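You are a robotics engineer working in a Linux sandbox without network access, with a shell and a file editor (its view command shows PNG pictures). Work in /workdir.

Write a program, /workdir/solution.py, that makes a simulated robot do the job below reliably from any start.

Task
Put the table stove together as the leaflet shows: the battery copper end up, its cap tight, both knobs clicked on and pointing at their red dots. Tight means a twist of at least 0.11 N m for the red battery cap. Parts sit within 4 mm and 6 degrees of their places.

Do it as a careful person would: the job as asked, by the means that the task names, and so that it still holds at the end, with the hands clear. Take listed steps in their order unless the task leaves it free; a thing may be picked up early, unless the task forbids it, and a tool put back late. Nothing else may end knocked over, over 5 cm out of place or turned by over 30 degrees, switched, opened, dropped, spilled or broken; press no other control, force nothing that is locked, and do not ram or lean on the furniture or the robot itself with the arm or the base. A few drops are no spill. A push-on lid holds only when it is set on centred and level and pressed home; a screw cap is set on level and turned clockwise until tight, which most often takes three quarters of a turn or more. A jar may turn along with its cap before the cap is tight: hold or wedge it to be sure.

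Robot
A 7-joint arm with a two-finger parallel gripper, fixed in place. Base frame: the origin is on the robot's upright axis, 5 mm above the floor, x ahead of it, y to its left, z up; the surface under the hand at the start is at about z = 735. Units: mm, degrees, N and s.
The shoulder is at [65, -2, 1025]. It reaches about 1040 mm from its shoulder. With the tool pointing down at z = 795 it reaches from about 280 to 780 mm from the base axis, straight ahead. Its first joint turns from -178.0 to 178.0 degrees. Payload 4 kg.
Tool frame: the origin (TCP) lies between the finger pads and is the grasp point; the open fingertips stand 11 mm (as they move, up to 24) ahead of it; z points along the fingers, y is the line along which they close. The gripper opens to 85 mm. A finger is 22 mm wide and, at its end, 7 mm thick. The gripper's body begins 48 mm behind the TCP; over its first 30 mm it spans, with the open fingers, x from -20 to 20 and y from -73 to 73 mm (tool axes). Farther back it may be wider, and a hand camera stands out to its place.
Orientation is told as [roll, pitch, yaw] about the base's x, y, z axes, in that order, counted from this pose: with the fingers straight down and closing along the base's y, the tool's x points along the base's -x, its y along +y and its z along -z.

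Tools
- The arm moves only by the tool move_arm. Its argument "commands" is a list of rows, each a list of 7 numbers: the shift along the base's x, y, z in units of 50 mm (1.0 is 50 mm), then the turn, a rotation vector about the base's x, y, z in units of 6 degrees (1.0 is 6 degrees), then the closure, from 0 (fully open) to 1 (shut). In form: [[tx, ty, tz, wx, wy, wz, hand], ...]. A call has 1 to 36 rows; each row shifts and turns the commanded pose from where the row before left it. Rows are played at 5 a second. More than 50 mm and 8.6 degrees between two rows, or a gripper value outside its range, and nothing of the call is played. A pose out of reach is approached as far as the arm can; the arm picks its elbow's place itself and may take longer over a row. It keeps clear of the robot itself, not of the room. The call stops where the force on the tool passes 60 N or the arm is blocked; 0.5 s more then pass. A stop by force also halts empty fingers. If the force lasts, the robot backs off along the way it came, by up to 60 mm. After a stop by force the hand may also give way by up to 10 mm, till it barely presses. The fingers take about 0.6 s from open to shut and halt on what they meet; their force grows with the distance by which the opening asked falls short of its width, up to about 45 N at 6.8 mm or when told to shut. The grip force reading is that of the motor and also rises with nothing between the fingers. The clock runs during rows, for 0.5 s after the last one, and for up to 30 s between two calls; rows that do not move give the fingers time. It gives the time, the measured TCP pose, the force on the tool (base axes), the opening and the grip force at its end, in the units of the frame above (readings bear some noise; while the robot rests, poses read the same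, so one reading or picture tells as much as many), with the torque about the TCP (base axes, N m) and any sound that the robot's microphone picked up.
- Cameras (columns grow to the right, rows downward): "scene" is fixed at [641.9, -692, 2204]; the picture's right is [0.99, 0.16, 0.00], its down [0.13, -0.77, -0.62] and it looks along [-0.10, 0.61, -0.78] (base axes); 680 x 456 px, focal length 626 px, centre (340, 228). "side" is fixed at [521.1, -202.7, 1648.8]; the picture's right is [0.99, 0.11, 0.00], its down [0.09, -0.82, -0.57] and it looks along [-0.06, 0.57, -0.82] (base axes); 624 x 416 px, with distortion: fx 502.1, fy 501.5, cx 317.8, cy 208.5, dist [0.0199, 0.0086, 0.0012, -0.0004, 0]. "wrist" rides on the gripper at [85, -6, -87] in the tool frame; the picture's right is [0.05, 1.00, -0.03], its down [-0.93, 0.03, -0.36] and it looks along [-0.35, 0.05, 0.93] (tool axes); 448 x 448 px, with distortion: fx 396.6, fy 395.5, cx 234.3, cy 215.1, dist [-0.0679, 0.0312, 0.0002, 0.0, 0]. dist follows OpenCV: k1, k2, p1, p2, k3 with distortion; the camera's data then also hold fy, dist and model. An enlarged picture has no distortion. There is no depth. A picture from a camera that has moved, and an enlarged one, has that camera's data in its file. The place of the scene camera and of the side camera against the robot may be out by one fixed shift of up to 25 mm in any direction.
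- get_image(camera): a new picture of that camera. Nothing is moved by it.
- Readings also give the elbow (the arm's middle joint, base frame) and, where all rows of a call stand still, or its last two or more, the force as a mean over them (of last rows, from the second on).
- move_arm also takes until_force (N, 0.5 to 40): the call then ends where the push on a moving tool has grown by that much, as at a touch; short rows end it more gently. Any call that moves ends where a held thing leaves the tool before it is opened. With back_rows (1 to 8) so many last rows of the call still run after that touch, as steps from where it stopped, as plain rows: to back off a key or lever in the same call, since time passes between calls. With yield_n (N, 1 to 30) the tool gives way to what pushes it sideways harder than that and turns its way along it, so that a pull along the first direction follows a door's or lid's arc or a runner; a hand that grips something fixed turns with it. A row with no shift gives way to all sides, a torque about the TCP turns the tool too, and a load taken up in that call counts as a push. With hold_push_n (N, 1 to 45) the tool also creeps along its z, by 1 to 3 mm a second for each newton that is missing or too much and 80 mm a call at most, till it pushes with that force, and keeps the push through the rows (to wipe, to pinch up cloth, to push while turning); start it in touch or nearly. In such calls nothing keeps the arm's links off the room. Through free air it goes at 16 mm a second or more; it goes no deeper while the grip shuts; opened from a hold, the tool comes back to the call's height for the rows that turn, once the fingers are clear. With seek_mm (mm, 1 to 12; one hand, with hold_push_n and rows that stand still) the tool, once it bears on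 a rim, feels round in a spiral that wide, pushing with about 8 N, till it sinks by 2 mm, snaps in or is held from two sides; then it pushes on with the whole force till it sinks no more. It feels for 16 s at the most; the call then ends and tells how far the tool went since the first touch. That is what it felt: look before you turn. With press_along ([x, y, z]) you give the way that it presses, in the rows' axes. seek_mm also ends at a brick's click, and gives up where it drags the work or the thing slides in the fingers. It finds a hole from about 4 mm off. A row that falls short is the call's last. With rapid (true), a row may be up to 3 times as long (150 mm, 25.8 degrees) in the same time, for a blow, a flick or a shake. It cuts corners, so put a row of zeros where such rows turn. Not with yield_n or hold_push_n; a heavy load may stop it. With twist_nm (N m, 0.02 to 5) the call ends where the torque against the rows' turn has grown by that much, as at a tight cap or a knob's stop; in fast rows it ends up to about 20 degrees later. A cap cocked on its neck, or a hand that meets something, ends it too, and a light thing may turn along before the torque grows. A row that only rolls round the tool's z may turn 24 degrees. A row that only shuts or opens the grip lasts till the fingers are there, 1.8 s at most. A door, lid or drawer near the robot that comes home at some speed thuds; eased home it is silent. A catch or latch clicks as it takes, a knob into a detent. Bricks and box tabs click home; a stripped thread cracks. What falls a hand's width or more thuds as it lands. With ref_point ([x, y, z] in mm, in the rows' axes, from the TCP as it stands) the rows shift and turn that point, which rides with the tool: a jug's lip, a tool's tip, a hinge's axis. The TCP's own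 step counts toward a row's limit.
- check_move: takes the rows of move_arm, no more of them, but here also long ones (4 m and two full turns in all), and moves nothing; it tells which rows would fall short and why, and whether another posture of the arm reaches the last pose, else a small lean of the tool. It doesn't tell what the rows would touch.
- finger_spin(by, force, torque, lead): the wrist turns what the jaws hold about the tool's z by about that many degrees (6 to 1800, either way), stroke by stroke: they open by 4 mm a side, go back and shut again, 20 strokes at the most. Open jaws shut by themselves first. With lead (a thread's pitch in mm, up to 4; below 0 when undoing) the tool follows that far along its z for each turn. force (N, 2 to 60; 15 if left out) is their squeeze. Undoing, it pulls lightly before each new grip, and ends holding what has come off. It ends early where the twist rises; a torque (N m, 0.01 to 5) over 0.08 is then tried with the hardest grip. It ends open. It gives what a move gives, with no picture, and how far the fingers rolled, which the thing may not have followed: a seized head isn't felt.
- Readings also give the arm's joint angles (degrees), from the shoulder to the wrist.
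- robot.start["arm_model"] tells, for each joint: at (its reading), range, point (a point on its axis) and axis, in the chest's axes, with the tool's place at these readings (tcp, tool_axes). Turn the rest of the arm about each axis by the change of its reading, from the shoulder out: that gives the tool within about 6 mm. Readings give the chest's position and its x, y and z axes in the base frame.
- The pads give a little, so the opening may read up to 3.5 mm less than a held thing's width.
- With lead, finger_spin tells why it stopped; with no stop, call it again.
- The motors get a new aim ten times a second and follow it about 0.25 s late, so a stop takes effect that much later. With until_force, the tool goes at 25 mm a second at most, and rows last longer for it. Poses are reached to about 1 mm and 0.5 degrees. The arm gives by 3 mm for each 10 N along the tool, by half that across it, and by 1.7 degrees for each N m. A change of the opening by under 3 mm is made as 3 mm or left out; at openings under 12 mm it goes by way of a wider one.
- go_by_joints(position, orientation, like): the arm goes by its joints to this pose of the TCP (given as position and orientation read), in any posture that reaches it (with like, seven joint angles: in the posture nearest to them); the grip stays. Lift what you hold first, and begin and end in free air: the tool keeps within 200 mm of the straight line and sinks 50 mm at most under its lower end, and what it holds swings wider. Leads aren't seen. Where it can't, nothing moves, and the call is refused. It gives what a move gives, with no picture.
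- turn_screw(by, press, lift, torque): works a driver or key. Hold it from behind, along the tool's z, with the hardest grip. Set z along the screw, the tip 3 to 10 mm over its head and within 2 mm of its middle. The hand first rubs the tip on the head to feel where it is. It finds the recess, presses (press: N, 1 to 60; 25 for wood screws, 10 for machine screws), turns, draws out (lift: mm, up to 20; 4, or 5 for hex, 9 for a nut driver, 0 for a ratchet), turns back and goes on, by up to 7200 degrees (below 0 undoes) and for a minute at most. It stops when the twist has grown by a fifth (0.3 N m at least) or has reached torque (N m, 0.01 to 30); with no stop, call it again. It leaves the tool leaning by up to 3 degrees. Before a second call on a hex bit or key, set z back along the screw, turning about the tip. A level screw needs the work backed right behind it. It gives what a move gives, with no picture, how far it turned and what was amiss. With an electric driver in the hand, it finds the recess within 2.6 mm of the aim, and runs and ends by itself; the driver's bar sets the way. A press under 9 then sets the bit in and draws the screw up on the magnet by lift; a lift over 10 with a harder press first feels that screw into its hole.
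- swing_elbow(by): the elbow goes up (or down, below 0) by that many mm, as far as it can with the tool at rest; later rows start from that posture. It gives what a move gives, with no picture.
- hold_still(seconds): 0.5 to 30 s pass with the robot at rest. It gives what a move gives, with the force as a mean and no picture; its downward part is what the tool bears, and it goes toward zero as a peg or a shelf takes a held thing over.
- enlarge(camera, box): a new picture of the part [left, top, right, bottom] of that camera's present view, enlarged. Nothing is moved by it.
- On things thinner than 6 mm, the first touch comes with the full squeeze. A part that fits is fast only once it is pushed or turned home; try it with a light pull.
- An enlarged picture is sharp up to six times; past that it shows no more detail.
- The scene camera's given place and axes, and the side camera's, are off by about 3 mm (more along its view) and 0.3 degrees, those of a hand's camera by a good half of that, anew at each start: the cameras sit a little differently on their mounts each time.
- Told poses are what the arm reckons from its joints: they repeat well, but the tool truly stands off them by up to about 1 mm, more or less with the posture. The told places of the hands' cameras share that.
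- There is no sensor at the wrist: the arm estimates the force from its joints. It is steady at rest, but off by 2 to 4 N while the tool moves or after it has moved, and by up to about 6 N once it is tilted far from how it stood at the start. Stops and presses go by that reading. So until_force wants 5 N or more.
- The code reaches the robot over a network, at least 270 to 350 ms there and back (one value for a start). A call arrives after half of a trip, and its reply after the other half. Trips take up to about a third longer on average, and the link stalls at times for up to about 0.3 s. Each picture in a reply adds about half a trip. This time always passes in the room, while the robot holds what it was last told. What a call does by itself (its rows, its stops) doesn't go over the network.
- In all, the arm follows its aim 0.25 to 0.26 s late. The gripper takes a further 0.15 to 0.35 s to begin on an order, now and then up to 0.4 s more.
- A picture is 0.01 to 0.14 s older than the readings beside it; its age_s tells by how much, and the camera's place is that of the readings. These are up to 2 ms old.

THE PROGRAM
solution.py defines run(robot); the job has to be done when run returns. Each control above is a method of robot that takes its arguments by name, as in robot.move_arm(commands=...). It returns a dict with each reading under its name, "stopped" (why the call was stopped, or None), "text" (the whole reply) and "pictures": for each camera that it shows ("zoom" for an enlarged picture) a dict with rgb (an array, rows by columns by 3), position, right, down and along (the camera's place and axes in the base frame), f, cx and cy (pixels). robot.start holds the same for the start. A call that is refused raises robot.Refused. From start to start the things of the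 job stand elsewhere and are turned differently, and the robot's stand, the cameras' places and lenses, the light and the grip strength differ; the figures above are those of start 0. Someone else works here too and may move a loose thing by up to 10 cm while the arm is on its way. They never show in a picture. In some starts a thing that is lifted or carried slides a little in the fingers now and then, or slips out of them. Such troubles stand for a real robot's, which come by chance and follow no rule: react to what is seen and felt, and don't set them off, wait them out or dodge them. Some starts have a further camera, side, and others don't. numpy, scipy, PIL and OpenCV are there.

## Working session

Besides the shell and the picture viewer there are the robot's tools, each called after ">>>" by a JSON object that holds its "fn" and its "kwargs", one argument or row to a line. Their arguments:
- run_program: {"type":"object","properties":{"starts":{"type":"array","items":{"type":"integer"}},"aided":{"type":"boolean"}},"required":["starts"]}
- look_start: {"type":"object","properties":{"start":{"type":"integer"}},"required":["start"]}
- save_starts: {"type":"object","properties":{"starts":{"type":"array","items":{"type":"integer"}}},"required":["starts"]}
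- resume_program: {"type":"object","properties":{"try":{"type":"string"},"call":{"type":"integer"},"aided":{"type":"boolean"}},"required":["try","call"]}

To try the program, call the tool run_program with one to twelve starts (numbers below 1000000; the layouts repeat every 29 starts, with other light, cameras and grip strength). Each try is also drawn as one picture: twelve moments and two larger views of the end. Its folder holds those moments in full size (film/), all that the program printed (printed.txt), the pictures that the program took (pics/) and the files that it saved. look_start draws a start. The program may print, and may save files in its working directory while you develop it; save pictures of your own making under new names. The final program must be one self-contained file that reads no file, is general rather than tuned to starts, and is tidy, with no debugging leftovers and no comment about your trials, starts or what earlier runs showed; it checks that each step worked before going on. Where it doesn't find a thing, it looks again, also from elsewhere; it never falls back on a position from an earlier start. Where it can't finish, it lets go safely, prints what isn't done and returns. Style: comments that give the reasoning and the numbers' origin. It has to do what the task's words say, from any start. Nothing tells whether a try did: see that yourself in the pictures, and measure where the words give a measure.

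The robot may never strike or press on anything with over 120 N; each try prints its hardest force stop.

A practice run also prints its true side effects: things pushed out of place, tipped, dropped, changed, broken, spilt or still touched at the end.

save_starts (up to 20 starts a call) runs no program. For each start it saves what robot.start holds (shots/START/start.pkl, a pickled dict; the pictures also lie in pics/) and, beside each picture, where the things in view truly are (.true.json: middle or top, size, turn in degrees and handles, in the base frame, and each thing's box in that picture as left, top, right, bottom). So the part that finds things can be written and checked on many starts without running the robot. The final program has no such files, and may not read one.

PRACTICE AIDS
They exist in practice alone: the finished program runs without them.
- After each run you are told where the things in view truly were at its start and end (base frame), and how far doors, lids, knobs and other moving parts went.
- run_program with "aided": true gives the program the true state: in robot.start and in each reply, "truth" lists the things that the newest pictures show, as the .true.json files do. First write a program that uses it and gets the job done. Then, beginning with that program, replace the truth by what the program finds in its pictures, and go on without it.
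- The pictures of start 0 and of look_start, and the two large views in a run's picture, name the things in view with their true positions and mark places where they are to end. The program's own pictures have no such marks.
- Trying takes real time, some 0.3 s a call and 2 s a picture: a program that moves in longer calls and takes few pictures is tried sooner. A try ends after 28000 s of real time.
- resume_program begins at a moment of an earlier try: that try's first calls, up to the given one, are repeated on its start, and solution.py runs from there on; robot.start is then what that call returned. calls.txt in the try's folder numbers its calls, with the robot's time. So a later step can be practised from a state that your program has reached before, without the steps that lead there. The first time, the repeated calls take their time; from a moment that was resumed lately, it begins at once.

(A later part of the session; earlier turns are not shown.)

>>> {"fn": "run_program", "kwargs": {
  "starts": [1,2,3,4,5,6],
  "aided": true
}}

```text
start 1: the program ran to its end; ended at 215 s after 136 calls; force stops 0; side effects: none; picture: runs/014_start1/film.png
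truly, at the start (base frame, mm): table stove middle [427.0, 392.0, 774.0], turned -48.0 degrees; drip bowl middle [33.0, 559.0, 749.0], turned -114.0 degrees; large burner head middle [338.0, 758.0, 742.0], turned -165.0 degrees; large flame ring middle [422.0, 638.0, 739.0], turned -60.0 degrees; large burner lid middle [188.0, 499.0, 749.0], turned -112.0 degrees; iron pot stand middle [211.0, 669.0, 771.0], turned 48.0 degrees; drip bowl middle [704.0, 55.0, 749.0], turned 116.0 degrees; small burner head middle [718.0, 349.0, 751.0], turned -95.0 degrees; small flame ring middle [674.0, 238.0, 748.0], turned -48.0 degrees; small burner lid middle [649.0, 159.0, 749.0], turned 114.0 degrees; iron pot stand middle [778.0, 178.0, 771.0], turned -57.0 degrees; battery middle [573.0, 156.0, 767.0], turned -18.0 degrees; stove knob middle [131.0, 414.0, 755.0], turned -112.0 degrees; stove knob middle [488.0, 122.0, 745.0], turned 73.0 degrees; red battery cap middle [600.0, 20.0, 753.0], turned -139.0 degrees; grey draining board middle [677.0, 181.0, 737.0], turned -53.0 degrees
truly, at the end (base frame, mm): table stove middle [427.0, 392.0, 774.0], turned -48.0 degrees; drip bowl middle [398.0, 469.0, 801.0], turned -131.0 degrees; large burner head middle [399.0, 469.0, 813.0], turned 177.0 degrees; large flame ring middle [422.0, 638.0, 739.0], turned -60.0 degrees; large burner lid middle [188.0, 499.0, 749.0], turned -112.0 degrees; iron pot stand middle [211.0, 669.0, 771.0], turned 48.0 degrees; drip bowl middle [501.0, 354.0, 801.0], turned 128.0 degrees; small burner head middle [501.0, 354.0, 813.0], turned -81.0 degrees; small flame ring middle [674.0, 238.0, 748.0], turned -48.0 degrees; small burner lid middle [649.0, 159.0, 749.0], turned 114.0 degrees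; iron pot stand middle [778.0, 178.0, 771.0], turned -57.0 degrees; battery middle [573.0, 156.0, 767.0], turned -18.0 degrees; stove knob middle [131.0, 414.0, 755.0], turned -112.0 degrees; stove knob middle [488.0, 122.0, 745.0], turned 73.0 degrees; red battery cap middle [600.0, 20.0, 753.0], turned -139.0 degrees; table stove leaflet middle [658.0, 687.0, 865.0], turned -40.0 degrees
rch large flame ring q0.80 s1.00 c1.0 at[420.5 639.  735.6] tilt 0.3  err[-1.5  1.  -3.4] truetilt 0
  v46 search large flame ring q0.77 s1.00 c0.7 at[420.4 639.2 735.2] tilt 0.1  err[-1.6  1.2 -3.8] truetilt 0
  v46 search large flame ring q0.90 s1.00 c0.7 at[420.4 639.2 734.6] tilt 179.8  err[-1.6  1.2 -4.4] truetilt 0
  v46 inspect large flame ring q0.78 s1.00 c0.7 at[420.4 639.2 735.2] tilt 0.1 d[-0.1  0.1 -0.4] [-0.3 -0.3  0. ] err[-1.6  1.2 -3.8] truetilt 0
> plan  #134
large flame ring: the hand can't get at the large flame ring
> recover #134
   #135 213.6 move_a n1  p[423.5, 602.2, 902.5] o[-4.1, 14.4, -135.7] F[0.0, 1.3, 0.1] T[-0.26, -0.22, 0.01] g83.5/0.1 j[  0  58 -14]  
   #136 215.0 move_a n3  p[417.6, 591.9, 946.6] o[-4.1, 14.4, -135.7] F[-1.3, 1.1, -2.2] T[-0.08, -0.42, -0.15] g83.5/0.1 j[  0  62 -14]  
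Not done: large flame ring, small flame ring, large burner lid, small burner lid, pot stand, pot stand, knob, knob, battery, battery cap
                                                                                                                                                                                                                                                                                                                                                                                                                                                                                                                                                                                                                                                                                                                                                                                                                                                                                                                                                                                                                                                                                                                                                                                                                                                                                                                                                                                                                                                                                                                                                            
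 END calls 136 t 215.0 cpu 22

start 2: the program ran to its end; ended at 692 s after 350 calls; force stops 0; side effects: none; picture: runs/014_start2/film.png
truly, at the start (base frame, mm): table stove middle [334.0, 502.0, 776.0], turned -41.0 degrees; drip bowl middle [-34.0, 675.0, 752.0], turned 76.0 degrees; large burner head middle [292.0, 756.0, 750.0], turned 87.0 degrees; large flame ring middle [158.0, 663.0, 751.0], turned -5.0 degrees; large burner lid middle [91.0, 594.0, 752.0], turned -51.0 degrees; iron pot stand middle [183.0, 848.0, 771.0], turned -36.0 degrees; drip bowl middle [654.0, 173.0, 752.0], turned 31.0 degrees; small burner head middle [617.0, 503.0, 745.0], turned -81.0 degrees; small flame ring middle [512.0, 250.0, 751.0], turned 53.0 degrees; small burner lid middle [563.0, 356.0, 752.0], turned 23.0 degrees; iron pot stand middle [744.0, 391.0, 771.0], turned 48.0 degrees; battery middle [519.0, 172.0, 769.0], turned 20.0 degrees; stove knob middle [68.0, 541.0, 757.0], turned -25.0 degrees; stove knob middle [436.0, 228.0, 757.0], turned 174.0 degrees; red battery cap middle [544.0, 110.0, 752.0], turned 68.0 degrees; grey draining board middle [591.0, 288.0, 740.0], turned -38.0 degrees
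truly, at the end (base frame, mm): table stove middle [334.0, 502.0, 776.0], turned -40.0 degrees; drip bowl middle [294.0, 575.0, 803.0], turned 63.0 degrees; large burner head middle [295.0, 574.0, 815.0], turned 105.0 degrees; large flame ring middle [295.0, 575.0, 825.0], turned -15.0 degrees; large burner lid middle [296.0, 575.0, 832.0], turned -61.0 degrees; iron pot stand middle [294.0, 576.0, 824.0], turned -40.0 degrees; drip bowl middle [411.0, 476.0, 803.0], turned 80.0 degrees; small burner head middle [411.0, 476.0, 815.0], turned -61.0 degrees; small flame ring middle [411.0, 476.0, 825.0], turned 73.0 degrees; small burner lid middle [412.0, 477.0, 832.0], turned 44.0 degrees; iron pot stand middle [411.0, 476.0, 824.0], turned 50.0 degrees; battery middle [378.0, 365.0, 791.0], turned 67.0 degrees; stove knob middle [245.0, 468.0, 809.0], turned -41.0 degrees; stove knob middle [314.0, 409.0, 809.0], turned -41.0 degrees; red battery cap middle [377.0, 365.0, 809.0], turned -21.0 degrees; grey draining board middle [591.0, 288.0, 740.0], turned -38.0 degrees
#344 681.3 move_a n1  p[376.6, 365.0, 827.2] o[0.1, 0.5, -146.5] F[0.4, -0.4, 0.8] T[0.21, 0.24, -0.05] g42.5/0.1 j[ -7  45 -21]  
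   #345 683.0 move_a n4  p[374.9, 365.5, 826.7] o[0.0, 0.1, -134.8] F[0.5, -1.4, 0.5] T[0.36, 0.17, -0.04] g42.5/0.1 j[-11  46 -12]  
  v106 screw_tight battery cap q0.78 s1.00 c0.7 at[375.1 365.1 806.4] tilt 0.0 d[ 0.1  0.  -0.2] [-0.  0.  0.] err[-1.9  0.1 -2.6] truetilt 0
   #347 686.0 move_a n1  p[376.0, 364.6, 827.2] o[0.2, 0.1, -134.9] F[1.9, -4.0, 1.0] T[0.15, 0.06, 0.11] g29.9/43.7 j[-10  46 -12]  
   #348 687.7 move_a n4  p[375.6, 364.6, 827.1] o[-0.1, 0.1, -157.0] F[4.5, -3.9, 4.1] T[0.24, 0.2, 0.36] g29.2/43.9 j[ -4  45 -29]  
   #349 689.7 move_a n1  p[375.5, 364.6, 827.0] o[0.0, 0.1, -157.1] F[2.1, -3.2, 1.9] T[0.67, 0.35, 0.0] g42.5/0.1 j[ -4  45 -30]  
   #350 691.2 move_a n3  p[373.8, 365.5, 871.6] o[-0.1, -0.2, -157.4] F[1.1, -0.9, 0.5] T[0.23, 0.28, 0.03] g42.5/0.0 j[ -5  52 -29]  
The stove is put together.
                                                                                                                                                                                                                                                                                                                                                                                                                                                                                                                                                                                                                                                                                                                                                                                                                                                                                                                                                                                                                                                                                                                                                                                                                                                                                                                                                                                                                                                                                                                                                            
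 END calls 350 t 691.2 cpu 50

start 3: the program ran to its end; ended at 1191 s after 737 calls; force stops 0; side effects: none; picture: runs/014_start3/film.png
truly, at the start (base frame, mm): table stove middle [379.0, 328.0, 772.0], turned -56.0 degrees; drip bowl middle [83.0, 666.0, 750.0], turned -20.0 degrees; large burner head middle [143.0, 553.0, 751.0], turned -112.0 degrees; large flame ring middle [324.0, 635.0, 748.0], turned 150.0 degrees; large burner lid middle [241.0, 566.0, 749.0], turned 34.0 degrees; iron pot stand middle [211.0, 670.0, 770.0], turned 24.0 degrees; drip bowl middle [594.0, -3.0, 750.0], turned 167.0 degrees; small burner head middle [746.0, 239.0, 741.0], turned -73.0 degrees; small flame ring middle [535.0, 96.0, 748.0], turned -176.0 degrees; small burner lid middle [573.0, 165.0, 749.0], turned 31.0 degrees; iron pot stand middle [729.0, 116.0, 770.0], turned -125.0 degrees; battery middle [462.0, 6.0, 766.0], turned -77.0 degrees; stove knob middle [81.0, 449.0, 755.0], turned 177.0 degrees; stove knob middle [433.0, 91.0, 755.0], turned -9.0 degrees; red battery cap middle [518.0, -56.0, 753.0], turned -138.0 degrees; green draining board middle [180.0, 605.0, 737.0], turned -61.0 degrees
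truly, at the end (base frame, mm): table stove middle [379.0, 328.0, 772.0], turned -56.0 degrees; drip bowl middle [361.0, 405.0, 798.0], turned -42.0 degrees; large burner head middle [361.0, 405.0, 809.0], turned -137.0 degrees; large flame ring middle [361.0, 405.0, 819.0], turned 122.0 degrees; large burner lid middle [361.0, 406.0, 826.0], turned 7.0 degrees; iron pot stand middle [362.0, 406.0, 818.0], turned 35.0 degrees; drip bowl middle [444.0, 283.0, 798.0], turned -161.0 degrees; small burner head middle [444.0, 283.0, 809.0], turned -69.0 degrees; small flame ring middle [445.0, 284.0, 819.0], turned -141.0 degrees; small burner lid middle [445.0, 283.0, 826.0], turned 35.0 degrees; iron pot stand middle [444.0, 283.0, 818.0], turned -55.0 degrees; battery middle [385.0, 188.0, 786.0], turned -42.0 degrees; stove knob middle [337.0, 245.0, 804.0], turned -55.0 degrees; stove knob middle [286.0, 318.0, 804.0], turned -55.0 degrees; red battery cap middle [518.0, -56.0, 753.0], turned -138.0 degrees; grey draining board middle [605.0, 91.0, 737.0], turned -50.0 degrees
364.4 410.5 829.6] tilt 0.0 d[-0.  0. -0.] [-0. -0. -0.] err[3.4 4.5 3.6] truetilt 0
  v196 measure_stove small burner lid q0.66 s1.00 c1.0 at[448.6 287.4 829.5] tilt 0.0 d[-0. -0. -0.] [-0. -0.  0.] err[3.6 4.4 3.5] truetilt 0
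  v197 measure_stove well q0.67 s1.00 c0.5 at[388.  191.5 800.2] tilt 0.1 d[-0. -0.  0.] [ 0.1 -0.  -0. ] 
  stove [382.6 332.7 794.8] -55.8 scale 0.9999 level 735.3 [{'name': 'table stove', 'centre': [379.0, 328.0, 772.0], 'size': [304.0, 224.0, 80.0], 'yaw': -56.0, 'tilt': 0, 'foot_top_z': [732.0, 812.0]}]
> list_parts  #735
  1 parts 4.0s [('battery', [691.0, 446.0, 747.0], 0.46, 108)]
battery: the battery wasn't found
> recover #735
   #736 1189.3 move_a n1  p[377.6, 191.6, 897.8] o[-0.1, 0.1, -134.8] F[1.3, 1.6, 0.8] T[-0.13, 0.26, -0.02] g53.4/0.0 j[-2 47 13]  
   #737 1190.8 move_a n3  p[377.4, 191.8, 943.0] o[-0.1, 0.2, -134.8] F[1.8, 0.2, -0.5] T[-0.01, 0.27, -0.22] g53.4/0.1 j[-3 55 13]  
Not done: battery, battery cap
                                                                                                                                                                                                                                                                                                                                                                                                                                                                                                                                                                                                                                                                                                                                                                                                                                                                                                                                                                                                                                                                                                                                                                                                                                                                                                                                                                                                                                                                                                                                                            
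 END calls 737 t 1190.8 cpu 180

start 4: the program ran to its end; ended at 263 s after 198 calls; force stops 0; side effects: none; picture: runs/014_start4/film.png
truly, at the start (base frame, mm): table stove middle [398.0, 263.0, 773.0], turned -59.0 degrees; drip bowl middle [185.0, 608.0, 750.0], turned -39.0 degrees; large burner head middle [490.0, 533.0, 743.0], turned 4.0 degrees; large flame ring middle [353.0, 492.0, 749.0], turned 130.0 degrees; large burner lid middle [268.0, 451.0, 750.0], turned 35.0 degrees; iron pot stand middle [381.0, 645.0, 771.0], turned -141.0 degrees; drip bowl middle [670.0, -85.0, 750.0], turned -139.0 degrees; small burner head middle [696.0, 246.0, 743.0], turned 98.0 degrees; small flame ring middle [628.0, 67.0, 749.0], turned 127.0 degrees; small burner lid middle [550.0, 68.0, 750.0], turned -177.0 degrees; iron pot stand middle [782.0, 100.0, 769.0], turned 42.0 degrees; battery middle [594.0, 0.0, 767.0], turned 122.0 degrees; stove knob middle [177.0, 405.0, 755.0], turned 83.0 degrees; stove knob middle [594.0, -87.0, 755.0], turned 136.0 degrees; red battery cap middle [482.0, 15.0, 754.0], turned 134.0 degrees; grey draining board middle [634.0, 9.0, 739.0], turned -61.0 degrees
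truly, at the end (base frame, mm): table stove middle [398.0, 263.0, 773.0], turned -59.0 degrees; drip bowl middle [185.0, 608.0, 750.0], turned -39.0 degrees; large burner head middle [490.0, 533.0, 743.0], turned 4.0 degrees; large flame ring middle [353.0, 492.0, 749.0], turned 130.0 degrees; large burner lid middle [268.0, 451.0, 750.0], turned 35.0 degrees; iron pot stand middle [381.0, 645.0, 771.0], turned -141.0 degrees; drip bowl middle [678.0, -91.0, 750.0], turned 14.0 degrees; small burner head middle [696.0, 246.0, 743.0], turned 98.0 degrees; small flame ring middle [628.0, 67.0, 749.0], turned 127.0 degrees; small burner lid middle [550.0, 68.0, 750.0], turned -177.0 degrees; iron pot stand middle [782.0, 100.0, 769.0], turned 42.0 degrees; battery middle [594.0, 0.0, 767.0], turned 122.0 degrees; stove knob middle [177.0, 405.0, 755.0], turned 83.0 degrees; stove knob middle [594.0, -87.0, 755.0], turned 136.0 degrees; red battery cap middle [482.0, 15.0, 754.0], turned 134.0 degrees
.1] g36.0/0.0 j[-18  62  -6]  
   #182 246.9 move_a n11  p[293.3, 542.8, 1164.6] o[-3.7, 29.5, -116.3] F[0.2, 0.5, 0.4] T[-0.21, -0.05, 0.17] g36.0/0.2 j[-8 62 -2]  
   #187 251.9 move_a n11  p[534.1, 354.4, 1165.2] o[-3.5, 28.8, -146.7] F[2.0, 0.9, -0.2] T[-0.24, 0.44, 0.3] g36.0/0.1 j[ 5 63  1]  
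   #192 257.2 move_a n11  p[647.9, 70.1, 1164.0] o[-3.4, 29.2, -176.0] F[-1.5, 3.2, 1.4] T[-0.53, 0.08, -0.19] g36.0/0.0 j[16 63  5]  
> find_stove  #196
drip bowl: the stove wasn't found
> recover #196
   #197 262.0 move_a n1  p[648.0, 69.0, 1164.1] o[-3.4, 29.2, -176.0] F[-1.1, 2.3, 1.9] T[-0.38, 0.19, -0.18] g40.1/0.1 j[16 63  5]  
   #198 263.2 move_a n2  p[626.2, 65.5, 1204.1] o[-3.4, 29.2, -176.0] F[-0.4, 0.8, -0.2] T[-0.34, 0.08, -0.04] g40.1/0.1 j[16 69  4]  
Not done: drip bowl, drip bowl, large burner head, small burner head, large flame ring, small flame ring, large burner lid, small burner lid, pot stand, pot stand, knob, knob, battery, battery cap
                                                                                                                                                                                                                                                                                                                                                                                                                                                                                                                                                                                                                                                                                                                                                                                                                                                                                                                                                                                                                                                                                                                                                                                                                                                                                                                                                                                                                                                                                                                                                            
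 END calls 198 t 263.2 cpu 34

start 5: the program ran to its end; ended at 783 s after 445 calls; force stops 2, the hardest at 63 N; side effects: none; picture: runs/014_start5/film.png
truly, at the start (base frame, mm): table stove middle [427.0, 429.0, 782.0], turned -38.0 degrees; drip bowl middle [96.0, 665.0, 758.0], turned 48.0 degrees; large burner head middle [184.0, 533.0, 760.0], turned 84.0 degrees; large flame ring middle [262.0, 580.0, 757.0], turned 110.0 degrees; large burner lid middle [357.0, 664.0, 758.0], turned -156.0 degrees; iron pot stand middle [271.0, 794.0, 776.0], turned 24.0 degrees; drip bowl middle [694.0, 117.0, 758.0], turned 4.0 degrees; small burner head middle [776.0, 410.0, 750.0], turned -151.0 degrees; small flame ring middle [550.0, 263.0, 757.0], turned -156.0 degrees; small burner lid middle [651.0, 292.0, 758.0], turned -131.0 degrees; iron pot stand middle [853.0, 298.0, 777.0], turned -49.0 degrees; battery middle [538.0, 115.0, 776.0], turned 87.0 degrees; stove knob middle [170.0, 408.0, 759.0], turned 73.0 degrees; stove knob middle [490.0, 188.0, 763.0], turned -136.0 degrees; red battery cap middle [595.0, 81.0, 762.0], turned 16.0 degrees; grey draining board middle [673.0, 214.0, 746.0], turned -47.0 degrees
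truly, at the end (base frame, mm): table stove middle [427.0, 429.0, 782.0], turned -38.0 degrees; drip bowl middle [385.0, 501.0, 809.0], turned 43.0 degrees; large burner head middle [385.0, 500.0, 821.0], turned 77.0 degrees; large flame ring middle [386.0, 500.0, 831.0], turned 102.0 degrees; large burner lid middle [386.0, 501.0, 838.0], turned -141.0 degrees; iron pot stand middle [385.0, 501.0, 830.0], turned -38.0 degrees; drip bowl middle [505.0, 406.0, 809.0], turned 28.0 degrees; small burner head middle [506.0, 404.0, 821.0], turned -130.0 degrees; small flame ring middle [507.0, 405.0, 831.0], turned -133.0 degrees; small burner lid middle [507.0, 405.0, 838.0], turned -110.0 degrees; iron pot stand middle [506.0, 407.0, 830.0], turned -39.0 degrees; battery middle [476.0, 292.0, 797.0], turned 104.0 degrees; stove knob middle [338.0, 390.0, 815.0], turned -39.0 degrees; stove knob middle [411.0, 333.0, 815.0], turned -39.0 degrees; red battery cap middle [595.0, 81.0, 762.0], turned 16.0 degrees
 -0.47] g50.4/0.1 j[-27 104  -3]  {'stops so far': '3, the hardest at 63 N'}
   #443 779.8 move_a n7  p[-143.2, 569.9, 1026.6] o[-1.1, 3.0, -77.6] F[3.7, -3.7, -2.8] T[0.08, 0.31, 0.05] g49.9/0.1 j[-25  86 -16] stopped in row 6: the force on the tool passed its limit at 60 N (the readings are from after the stop); the commanded pose is now the measured one {'stops so far': '4, the hardest at 63 N'}
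battery: the arm stopped in row 6: the force on the tool passed its limit at 60 N (the readings are from after the stop); the commanded pose is now the measured one
> recover #443
   #444 781.4 move_a n1  p[-141.0, 570.7, 1028.9] o[-0.8, 1.0, -77.4] F[3.8, -0.1, 3.8] T[-0.02, 0.37, -0.1] g53.9/0.0 j[-25  91 -15]  {'stops so far': '4, the hardest at 63 N'}
   #445 782.6 move_a n2  p[-140.9, 569.6, 1074.2] o[-0.8, 0.7, -77.2] F[0.5, -3.2, 0.8] T[0.25, -0.02, -0.1] g54.3/0.1 j[-25 100 -13]  {'stops so far': '4, the hardest at 63 N'}
Not done: battery, battery cap
                                                                                                                                                                                                                                                                                                                                                                                                                                                                                                                                                                                                                                                                                                                                                                                                                                                                                                                                                                                                                                                                                                                                                                                                                                                                                                                                                                                                                                                                                                                                                            
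 END calls 445 t 782.6 cpu 95

start 6: the program ran to its end; ended at 655 s after 354 calls; force stops 0; side effects: none; picture: runs/014_start6/film.png
truly, at the start (base frame, mm): table stove middle [584.0, 292.0, 781.0], turned 25.0 degrees; drip bowl middle [210.0, 517.0, 756.0], turned -152.0 degrees; large burner head middle [551.0, 542.0, 758.0], turned -2.0 degrees; large flame ring middle [323.0, 410.0, 755.0], turned 137.0 degrees; large burner lid middle [441.0, 498.0, 756.0], turned 68.0 degrees; iron pot stand middle [443.0, 640.0, 778.0], turned -150.0 degrees; drip bowl middle [750.0, -50.0, 756.0], turned -105.0 degrees; small burner head middle [849.0, 161.0, 758.0], turned -9.0 degrees; small flame ring middle [769.0, 87.0, 755.0], turned 38.0 degrees; small burner lid middle [690.0, 80.0, 756.0], turned 56.0 degrees; iron pot stand middle [933.0, 26.0, 778.0], turned 90.0 degrees; battery middle [635.0, -32.0, 774.0], turned -76.0 degrees; stove knob middle [687.0, -123.0, 762.0], turned -72.0 degrees; stove knob middle [598.0, 62.0, 762.0], turned 54.0 degrees; red battery cap middle [330.0, 338.0, 760.0], turned 41.0 degrees
truly, at the end (base frame, mm): table stove middle [584.0, 292.0, 781.0], turned 25.0 degrees; drip bowl middle [502.0, 286.0, 808.0], turned 143.0 degrees; large burner head middle [501.0, 286.0, 820.0], turned -7.0 degrees; large flame ring middle [502.0, 286.0, 831.0], turned 101.0 degrees; large burner lid middle [502.0, 286.0, 838.0], turned 62.0 degrees; iron pot stand middle [502.0, 287.0, 830.0], turned -155.0 degrees; drip bowl middle [643.0, 351.0, 808.0], turned -49.0 degrees; small burner head middle [642.0, 352.0, 820.0], turned 16.0 degrees; small flame ring middle [643.0, 352.0, 831.0],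 turned 61.0 degrees; small burner lid middle [643.0, 352.0, 838.0], turned 76.0 degrees; iron pot stand middle [642.0, 352.0, 830.0], turned 114.0 degrees; battery middle [730.0, 273.0, 796.0], turned -52.0 degrees; stove knob middle [662.0, 234.0, 814.0], turned 25.0 degrees; stove knob middle [578.0, 195.0, 814.0], turned 25.0 degrees; red battery cap middle [729.0, 273.0, 814.0], turned -20.0 degrees; table stove leaflet middle [858.0, 434.0, 871.0], turned -50.0 degrees
ed one 
   #348 646.2 move_a n1  p[729.0, 273.0, 830.9] o[0.2, 5.9, -125.6] F[0.7, 1.4, 0.9] T[-0.23, -0.13, 0.14] g42.4/0.0 j[-5 75 33]  
   #349 647.6 move_a n3  p[728.7, 272.8, 830.5] o[0.2, 5.9, -120.5] F[1.5, 1.1, 0.7] T[-0.26, -0.04, 0.08] g42.4/0.1 j[-6 76 38]  
  v107 screw_tight battery cap q0.74 s1.00 c0.8 at[729.1 273.3 810.1] tilt 0.0 d[ 0.1 -0.  -0.1] [-0.  0. -0.] err[ 0.1  0.3 -3.9] truetilt 0
   #351 650.0 move_a n1  p[728.8, 272.8, 831.0] o[0.2, 5.9, -120.0] F[1.2, -0.1, 1.3] T[0.03, -0.17, -0.04] g30.5/41.6 j[-6 76 38]  
   #352 651.6 move_a n4  p[729.3, 273.1, 830.8] o[-0.1, 6.3, -141.9] F[2.9, 2.6, 1.8] T[-0.44, -0.07, 0.51] g30.8/41.3 j[-2 72 17]  
   #353 653.4 move_a n1  p[728.8, 272.5, 829.8] o[-0.3, 6.2, -142.8] F[1.5, 3.2, 0.0] T[-0.34, 0.05, 0.05] g42.4/0.1 j[-2 73 16]  
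   #354 654.8 move_a n2  p[725.4, 270.0, 874.7] o[-0.2, 6.2, -142.8] F[0.3, 0.2, 0.0] T[-0.02, -0.13, -0.02] g42.4/0.0 j[-2 78 16]  
The stove is put together.
                                                                                                                                                                                                                                                                                                                                                                                                                                                                                                                                                                                                                                                                                                                                                                                                                                                                                                                                                                                                                                                                                                                                                                                                                                                                                                                                                                                                                                                                                                                                                            
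 END calls 354 t 654.8 cpu 42
```

```bash
cd /workdir/dev && ls && wc -l p*.py hooks.py
```

```text
build.sh
e1.py
e2.py
e3.py
ed.py
fake.py
g1.py
g2.py
g3.py
g4.py
g_core.py
g_solids.py
hooks.py
lib.py
mont.py
ov.py
p1_math.py
p2_solids.py
p3_kit.py
p4_vision.py
p5_arm.py
p6_bench.py
p7_grip.py
p8_job.py
show.sh
t1.py
t2.py
tab.py
v1.py
x_base.py
   86 p1_math.py
  190 p2_solids.py
  165 p3_kit.py
  260 p4_vision.py
  148 p5_arm.py
  203 p6_bench.py
   66 p7_grip.py
  264 p8_job.py
   76 hooks.py
 1458 total
```

```bash
cd /workdir/dev && cat p1_math.py p2_solids.py p3_kit.py
```

```text
import contextlib
import functools
import itertools
from dataclasses import dataclass, replace

import cv2
import numpy as np
from numpy.lib.stride_tricks import sliding_window_view
from scipy.spatial.transform import Rotation

# ---------------------------------------------------------------- geometry
# Millimetres and degrees throughout; a pose is a 4 x 4 matrix.

X, Y, Z = np.eye(3)
norm = np.linalg.norm


def unit(v):
    return v / np.maximum(norm(v, axis=-1, keepdims=True), 1e-12)


def wrap(degrees):
    return (degrees + 180) % 360 - 180


def heading(v):
    return np.degrees(np.arctan2(v[1], v[0]))


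def angle_between(a, b):
    return np.degrees(np.arccos(np.clip(unit(a) @ unit(b), -1, 1)))


def shift(v):
    pose = np.eye(4)
    pose[:3, 3] = v
    return pose


def turn(vector, about=(0, 0, 0)):
    """The turn by a rotation vector (degrees) about a point."""
    pose = np.eye(4)
    pose[:3, :3] = cv2.Rodrigues(np.radians(np.asarray(vector, float)))[0]
    pose[:3, 3] = about - pose[:3, :3] @ about
    return pose


def turn_vector(pose):
    return Rotation.from_matrix(pose[:3, :3]).as_rotvec(degrees=True)


def swing(a, b, about=(0, 0, 0)):
    """The shortest turn that takes direction a to direction b."""
    axis = np.cross(a, b)
    if norm(axis) < 1e-9:
        axis = np.cross(a, X if abs(a[0]) < 0.9 else Y)
    return turn(unit(axis) * angle_between(a, b), about)


def inverse(pose):
    out = np.eye(4)
    out[:3, :3] = pose[:3, :3].T
    out[:3, 3] = -pose[:3, :3].T @ pose[:3, 3]
    return out


def apply(pose, points):
    return np.asarray(points, float) @ pose[:3, :3].T + pose[:3, 3]


def origin(pose):
    return pose[:3, 3]


def axis_of(pose):
    return pose[:3, 2]


def tilt_of(pose):
    return angle_between(axis_of(pose), Z)


def ramp(value, zero, one):
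    return np.clip((value - zero) / (one - zero), 0, 1)


# ---------------------------------------------------------------- solids
# A solid tells which of its edges and surface spots face an eye, which
# points it hides from that eye, and how far points are from it.

DARK, BRASS, RED, GREY = range(4)
RAY_START = 0.25    # a sight line begins this far off its own surface


class Lathe:
    """A solid of revolution. Its (r, z) outline runs anticlockwise; smooth corners show no edge."""

    def __init__(self, colour, outline, smooth=(), scale=1.0):
        self.colour = colour
        self.a = np.array(outline) * scale
        self.b = np.roll(self.a, -1, axis=0)
        self.normal = unit(self.b - self.a)[:, ::-1] * [1, -1]
        self.rims = np.array([p for k, p in enumerate(self.a) if p[0] > 0 and k not in smooth])
        self.faces = (self.a[:, 0] > 0) | (self.b[:, 0] > 0)

    @staticmethod
    def circles(rims, step):
        counts = np.maximum(2 * np.pi * rims[:, 0] / step, 8).astype(int)
        phi = np.concatenate([(np.arange(n) + 0.4 * k) * 2 * np.pi / n for k, n in enumerate(counts)])
        r, z = np.repeat(rims, counts, axis=0).T
        cos, sin = np.cos(phi), np.sin(phi)
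        return np.c_[r * cos, r * sin, z], np.c_[-sin, cos, 0 * z]

    def edges(self, eye, step):
        """Points and tangents on the rims, and on the flanks where sight lines graze."""
        points, tangents = ([part] for part in self.circles(self.rims, step))
        off_axis, towards = np.hypot(*eye[:2]), np.arctan2(eye[1], eye[0])
        for a, b, (nr, nz) in zip(self.a[self.faces], self.b[self.faces], self.normal[self.faces]):
            count, graze = int(norm(b - a) / step), nr * a[0] - nz * (eye[2] - a[1])
            if count and abs(graze) < abs(nr) * off_axis:
                for phi in towards + np.array([-1, 1]) * np.arccos(graze / (nr * off_axis)):
                    plane = np.array([[np.cos(phi), np.sin(phi), 0], Z])
                    points.append((a + np.outer((np.arange(count) + 0.5) / count, b - a)) @ plane)
                    tangents.append(np.tile(unit(b - a) @ plane, (count, 1)))
        return np.vstack(points), np.vstack(tangents)

    def spots(self, step):
        broad = self.faces & (norm(self.b - self.a, axis=1) > 2.2)
        return self.circles((self.a + self.b)[broad] / 2, step)[0]

    def hides(self, eye, points):
        p, d = points.T, unit(eye - points).T
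        a, b, normal = (v[self.faces].T[:, :, None] for v in (self.a, self.b, self.normal))
        # Each face lies on nr * r + nz * z = const: a quadratic along the sight line.
        k0, k1 = normal[0] * a[0] + normal[1] * (a[1] - p[2]), -normal[1] * d[2]
        qa = normal[0] ** 2 * (d[0] ** 2 + d[1] ** 2) - k1 ** 2
        qb = normal[0] ** 2 * (p[0] * d[0] + p[1] * d[1]) - k0 * k1
        qc = normal[0] ** 2 * (p[0] ** 2 + p[1] ** 2) - k0 ** 2
        square = qb ** 2 - qa * qc
        hidden = np.zeros(len(points), bool)
        for sign in (-1, 1):
            t = (sign * np.sqrt(np.maximum(square, 0)) - qb) / np.where(qa == 0, 1e-12, qa)
            r, z = np.hypot(p[0] + t * d[0], p[1] + t * d[1]) - a[0], p[2] + t * d[2] - a[1]
            along = (r * (b[0] - a[0]) + z * (b[1] - a[1])) / ((b - a) ** 2).sum(0)
            on_face = (abs(r * normal[0] + z * normal[1]) < 1e-3) & (along > 0) & (along < 1)
            hidden |= (on_face & (t > RAY_START)).any(0)
        return hidden

    def distance(self, points):
        offset = np.c_[norm(points[:, :2], axis=1), points[:, 2]][:, None] - self.a[self.faces]
        side = (self.b - self.a)[self.faces]
        along = np.clip((offset * side).sum(-1) / (side ** 2).sum(-1), 0, 1)
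        nearest = norm(offset - along[..., None] * side, axis=-1).min(1)
        # Inside, a line drawn outwards crosses the outline an odd number of times.
        level = (offset[..., 1] > 0) != (offset[..., 1] > side[:, 1])
        outwards = (offset * self.normal[self.faces]).sum(-1) * side[:, 1] < 0
        return np.where((level & outwards).sum(1) % 2, -nearest, nearest)


class Box:
    """A cuboid between two corners, turned about the z axis."""

    def __init__(self, colour, low, high, yaw=0, scale=1.0):
        self.colour = colour
        self.low, self.high = np.minimum(low, high) * scale, np.maximum(low, high) * scale
        self.axes = turn(Z * yaw)[:3, :3]

    def _ticks(self, axis, step):
        count = int(round((self.high - self.low)[axis] / step))
        return self.low[axis] + (np.arange(count) + 0.5) / max(count, 1) * (self.high - self.low)[axis]

    def _grid(self, step, running):
        lines = [self._ticks(k, step) if k in running else (self.low[k], self.high[k]) for k in range(3)]
        return np.stack(np.meshgrid(*lines), -1).reshape(-1, 3) @ self.axes.T

    def edges(self, eye, step):
        points = [self._grid(step, [k]) for k in range(3)]
        return np.vstack(points), np.repeat(self.axes.T, [len(p) for p in points], axis=0)

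    def spots(self, step):
        return np.vstack([self._grid(step, pair) for pair in ((0, 1), (0, 2), (1, 2))])

    def corners(self):
        return self._grid(1, [])

    def hides(self, eye, points):
        p, d = points @ self.axes, unit(eye - points) @ self.axes
        d = np.where(d == 0, 1e-12, d)
        t0, t1 = (self.low - p) / d, (self.high - p) / d
        enter, leave = np.minimum(t0, t1).max(1), np.maximum(t0, t1).min(1)
        return (leave > np.maximum(enter, 0) + RAY_START) & (enter < norm(eye - points, axis=1))

    def distance(self, points):
        p = points @ self.axes
        beyond = np.maximum(self.low - p, p - self.high)
        return norm(np.maximum(beyond, 0), axis=-1) + np.minimum(beyond.max(-1), 0)


class Shape:
    """A rigid thing made of solids, with the origin under its middle when upright.

    period is the turn about z after which it looks the same; 0 means round."""

    def __init__(self, name, solids, period=0):
        self.name, self.solids, self.period = name, solids, period
        self.outline = np.vstack([s.edges(1e4 * Z, 2.0)[0] for s in solids])
        self.radius = norm(self.outline[:, :2], axis=1).max()
        self.height = self.outline[:, 2].max()
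        self.middle = Z * (self.outline[:, 2].min() + self.height) / 2
        self.extent = norm(self.outline - self.middle, axis=1).max()
        spots = [s.spots(self.extent / 5) for s in solids]
        self.spots = np.vstack(spots)
        self.colours = np.repeat([s.colour for s in solids], [len(p) for p in spots])
        self._aspects = {}

    def hides(self, eye, points):
        return np.any([s.hides(eye, points) for s in self.solids], axis=0)

    def edges(self, eye, step):
        points, tangents = map(np.vstack, zip(*(s.edges(eye, step) for s in self.solids)))
        shown = ~self.hides(eye, points)
        return points[shown], tangents[shown]

    def aspect(self, eye):
        """A sparse sample of the edges and spots that show; shared by sight lines within 4 degrees."""
        key = tuple(np.round(unit(eye - self.middle) * 8))
        if key not in self._aspects:
            eye = self.middle + 350 * unit(np.array(key))
            points, tangents = self.edges(eye, self.extent / 9)
            few = np.linspace(0, len(points) - 1, min(len(points), 110)).astype(int)
            shown = np.flatnonzero(~self.hides(eye, self.spots))
            shown = shown[np.linspace(0, len(shown) - 1, min(len(shown), 30)).astype(int)]
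            self._aspects[key] = points[few], tangents[few], self.spots[shown], self.colours[shown]
        return self._aspects[key]


@dataclass(eq=False)
class Thing:
    """A shape at a pose, and what a picture had to say about that."""

    shape: Shape
    pose: np.ndarray
    quality: float = 0.0    # how well its edges matched
    seen: float = 1.0       # how much of it was in view
    coloured: float = 1.0   # how well its colours matched
    points: int = 0         # how many edge points were compared

    @property
    def middle(self):
        return apply(self.pose, self.shape.middle)

    @property
    def outline(self):
        return apply(self.pose, self.shape.outline)

    @property
    def foot(self):
        return self.outline[:, 2].min()

    def moved(self, motion):
        return replace(self, pose=motion @ self.pose)

    def hides(self, eye, points):
        back = inverse(self.pose)
        return self.shape.hides(apply(back, eye), apply(back, points))

    def distance(self, points, far=25.0):
        """From each point to the surface, negative inside; anything beyond far counts as far."""
        result = np.full(len(points), far)
        near = norm(points - self.middle, axis=1) < self.shape.extent + far
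        if near.any():
            local = apply(inverse(self.pose), points[near])
            result[near] = np.min([s.distance(local) for s in self.shape.solids], axis=0)
        return np.minimum(result, far)


# ---------------------------------------------------------------- the stove and its parts
# Dimensions are measured from close pictures of a middle-sized stove. A real
# one is a few percent larger or smaller, all of its parts by the same factor.

BURNER_X, BURNER_Y = 74.1, 28.5     # stove frame: origin amid the top, y away from the knobs
SPINDLE_X, SPINDLE_Y = 44.5, -81.6  # each red dot lies straight along +y from its spindle
WELL_X, WELL_Y = 118.7, -74.0
BODY_HEIGHT = 59.5
MAT_HEIGHT = 9.5                    # the draining boards on which most parts lie


def catalogue(scale):
    """Every shape of the job at the given size, by name."""
    def lathe(colour, *outline, smooth=()):
        return Lathe(colour, outline, smooth, scale)

    def box(colour, low, high, yaw=0):
        return Box(colour, low, high, yaw, scale)

    def peg(colour, r, low, high, chamfer):
        return lathe(colour, (0, low), (r, low), (r, high - chamfer), (r - chamfer, high), (0, high))

    def rod(colour, r, low, high):
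        return lathe(colour, (0, low), (r, low), (r, high), (0, high))

    shapes = [
        Shape("body", [box(GREY, (-153, -113, -BODY_HEIGHT), (153, 113, 0)),
                       box(BRASS, (153, 45, -55), (165, 70, -30))], 360),
        Shape("boss", [peg(GREY, 19, 0, 9.5, 1.9), peg(BRASS, 7.6, 9.5, 20.9, 1.9)]),
        Shape("spindle", [peg(BRASS, 2.85, 0, 11, 0.95)]),
        Shape("well", [lathe(DARK, (8.5, 0), (10.3, 0), (10.3, 11.5), (8.5, 11.5), smooth=[0])]),
        Shape("drip bowl", [lathe(GREY, (20.1, 0), (44.8, 0), (49.05, 14.2), (46.5, 14.2),
                                  (40.9, 2.8), (20.1, 2.8))]),
        # The leaflet's view from above has the prongs on the stove's diagonals.
        Shape("pot stand", [lathe(DARK, (51.3, 0), (58.9, 0), (58.9, 8), (51.3, 8))]
              + [box(DARK, (inner, -2.4, low), (58.8, 2.4, high), yaw) for yaw in (45, 135, 225, 315)
                 for inner, low, high in ((52.2, 8, 55.3), (19.3, 46.5, 55.3))], 90),
        # The white pointer lies along +y. The bar's rounded edges show a little inside its true size.
        Shape("knob", [lathe(DARK, (0, 0), (16.25, 0), (16.25, 9.95), (14.27, 12.25), (0, 12.25)),
                       box(DARK, (-5.5, -14.3, 12.25), (5.5, 14.3, 23.4)),
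                       box(GREY, (-1.58, 1.77, 24.39), (1.58, 13.5, 24.4))], 360),
        Shape("battery", [rod(DARK, 6.6, 0, 32.3), rod(BRASS, 6.6, 32.3, 46.4), rod(GREY, 2.5, 46.4, 48)]),
        Shape("battery cap", [lathe(RED, (11, 0), (14.58, 0), (14.58, 16.9), (14.24, 16.9), (14.24, 18.95),
                                    (12.35, 20.9), (0, 20.9), (0, 17.5), (11, 17.5), smooth=[3, 8])]),
    ]
    for size, r in (("large", 26.65), ("small", 20.95)):
        step, bore = r - 7.1, r - 6.45
        shapes += [
            Shape(f"{size} burner head", [lathe(GREY, (8.2, 0), (r, 0), (r, 13), (r - 0.6, 13.6), (step, 13.6),
                                                (step, 17.2), (step - 1.2, 18.4), (8.2, 18.4))]),
            Shape(f"{size} flame ring", [lathe(BRASS, (bore, 0), (r, 0), (r, 10.8), (r - 0.6, 11.4), (bore, 11.4))]),
            Shape(f"{size} burner lid", [lathe(DARK, (0, 0), (step, 0), (step, 6.1), (r + 0.75, 6.1),
                                               (r + 0.75, 12.65), (r - 0.3, 13.7), (0, 13.7), smooth=[5])]),
        ]
    return {shape.name: shape for shape in shapes}


@dataclass
class Hold:
    """A way to grip a part."""

    tool: np.ndarray    # the tool's axes at the middle of the contact, in the part's frame
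    width: float
    bite: float         # how far the fingertips may reach past that middle
    period: int = 15    # the hold recurs this often round the part
    cost: float = 0.0


def holds(shape, scale):
    def across(z, bite, cost=0.0):
        return Hold(shift(z * scale * Z) @ DOWN, 2 * shape.radius, bite, cost=cost)

    # The bowl is too wide for the jaws and is taken by its wall, which slants by 22.5 degrees.
    wall = shift(scale * np.array([0, 46.3, 10.5])) @ turn(-22.5 * X) @ DOWN
    prong = turn(45 * Z) @ shift(scale * np.array([49, 0, 47])) @ DOWN
    bar = shift(18 * scale * Z) @ turn(90 * Z) @ DOWN
    return {
        "bowl": [Hold(wall @ turn(roll * Z), 3.5, 5) for roll in (0, 180)],
        # With the stand's middle on the camera's side, all of it shows while it is held.
        "stand": [Hold(prong, 5, 12, 90), Hold(prong @ turn(180 * Z), 5, 12, 90, cost=1.5)],
        "head": [across(7, 4.5)],
        "ring": [across(6, 3.5)],
        "lid": [across(9.5, 4)],
        "knob": [Hold(bar, 11.1 * scale, 4, 180), across(6, 3.5, cost=1.5)],
        "battery": [across(41, 5)],
        "cap": [across(12, 5)],
    }[shape.name.split()[-1]]


@dataclass(frozen=True)
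class Seat:
    """A place on the stove for one shape."""

    name: str
    x: float
    y: float
    z: float = 0.0
    mate: "Seat" = None     # what the part is centred on
    entry: float = 0.0      # how far above its place the part first meets that mate
    proud: float = 0.0      # how far above its place the hand can set it down without force


def burner(size, x):
    boss = Seat("boss", x, BURNER_Y)
    bowl = Seat("drip bowl", x, BURNER_Y, 0, boss, 9.5)
    head = Seat(f"{size} burner head", x, BURNER_Y, 9.5, boss, 11.4)
    ring = Seat(f"{size} flame ring", x, BURNER_Y, 23.1, head, 4.8)
    lid = Seat(f"{size} burner lid", x, BURNER_Y, 28.4, ring, 6.1)
    return [boss, bowl, head, ring, lid, Seat("pot stand", x, BURNER_Y, 0, bowl, 14.2)]


BURNERS = burner("large", -BURNER_X), burner("small", BURNER_X)
WELL = Seat("well", WELL_X, WELL_Y)
KNOBS = [Seat("knob", x, SPINDLE_Y, 0, Seat("spindle", x, SPINDLE_Y), 11, 2) for x in (-SPINDLE_X, SPINDLE_X)]
BATTERY = Seat("battery", WELL_X, WELL_Y, -30, WELL, 41.5, 8)      # the fingers end at the rim; it slides home by itself
CAP = Seat("battery cap", WELL_X, WELL_Y, 1.3, WELL, 17, 5.7)     # the thread draws it home
BARE_STOVE = [Seat("body", 0, 0), WELL, *(stack[0] for stack in BURNERS), *(knob.mate for knob in KNOBS)]
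# The leaflet's order: bowls, heads, rings, lids and stands in pairs, then knobs, battery and cap.
STEPS = [*itertools.chain(*zip(BURNERS[0][1:], BURNERS[1][1:])), *KNOBS, BATTERY, CAP]


# ---------------------------------------------------------------- the hand

FULL_GAP = 85.0


def fingertip(gap):
    """How far the tips stand ahead of the TCP: 11 mm open, 24 shut, on the arc of a 57.5 mm link."""
    return np.sqrt(57.5 ** 2 - (gap / 2 - 5.5) ** 2) - 33.2


@functools.cache
def hand_shape(gap):
    """The hand as boxes in the tool frame, the two pads and their backs first."""
    tip, half = fingertip(gap), gap / 2
    boxes = [((-wide, side * inner, tip - back), (wide, side * outer, tip - front))
             for wide, inner, outer, back, front in (
                 (11, half, half + 7, 38, 0), (9, half + 7, half + 13, 38, 5),
                 (14, half, half + 27, 55, 35), (20, 0, 56 + gap / 5, 115, 55))
             for side in (-1, 1)]
    boxes += [((-42, -45, -330), (42, 45, -85)),    # palm and wrist
              ((-60, -18, -118), (-36, 18, -72)),   # cable box
              ((55, -22, -125), (100, 22, -70)),    # camera
              ((36, -46, -170), (74, 46, -125))]    # the wrist's own camera housing
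    return Shape("hand", [Box(DARK, *corners) for corners in boxes], 360)


@functools.cache
def hand_corners(gap):
    return np.vstack([box.corners() for box in hand_shape(gap).solids])


def footprint_shape(gap):
    """What lies right ahead of the two fingertips."""
    tip, half = fingertip(gap), gap / 2
    return Shape("footprint", [Box(DARK, (-7, side * half, tip), (7, side * (half + 7), tip + 10))
                               for side in (-1, 1)], 360)


@functools.cache
def finger_shape(gap):
    """What of the hand its own camera can see."""
    return Shape("fingers", hand_shape(gap).solids[:8], 360)
```

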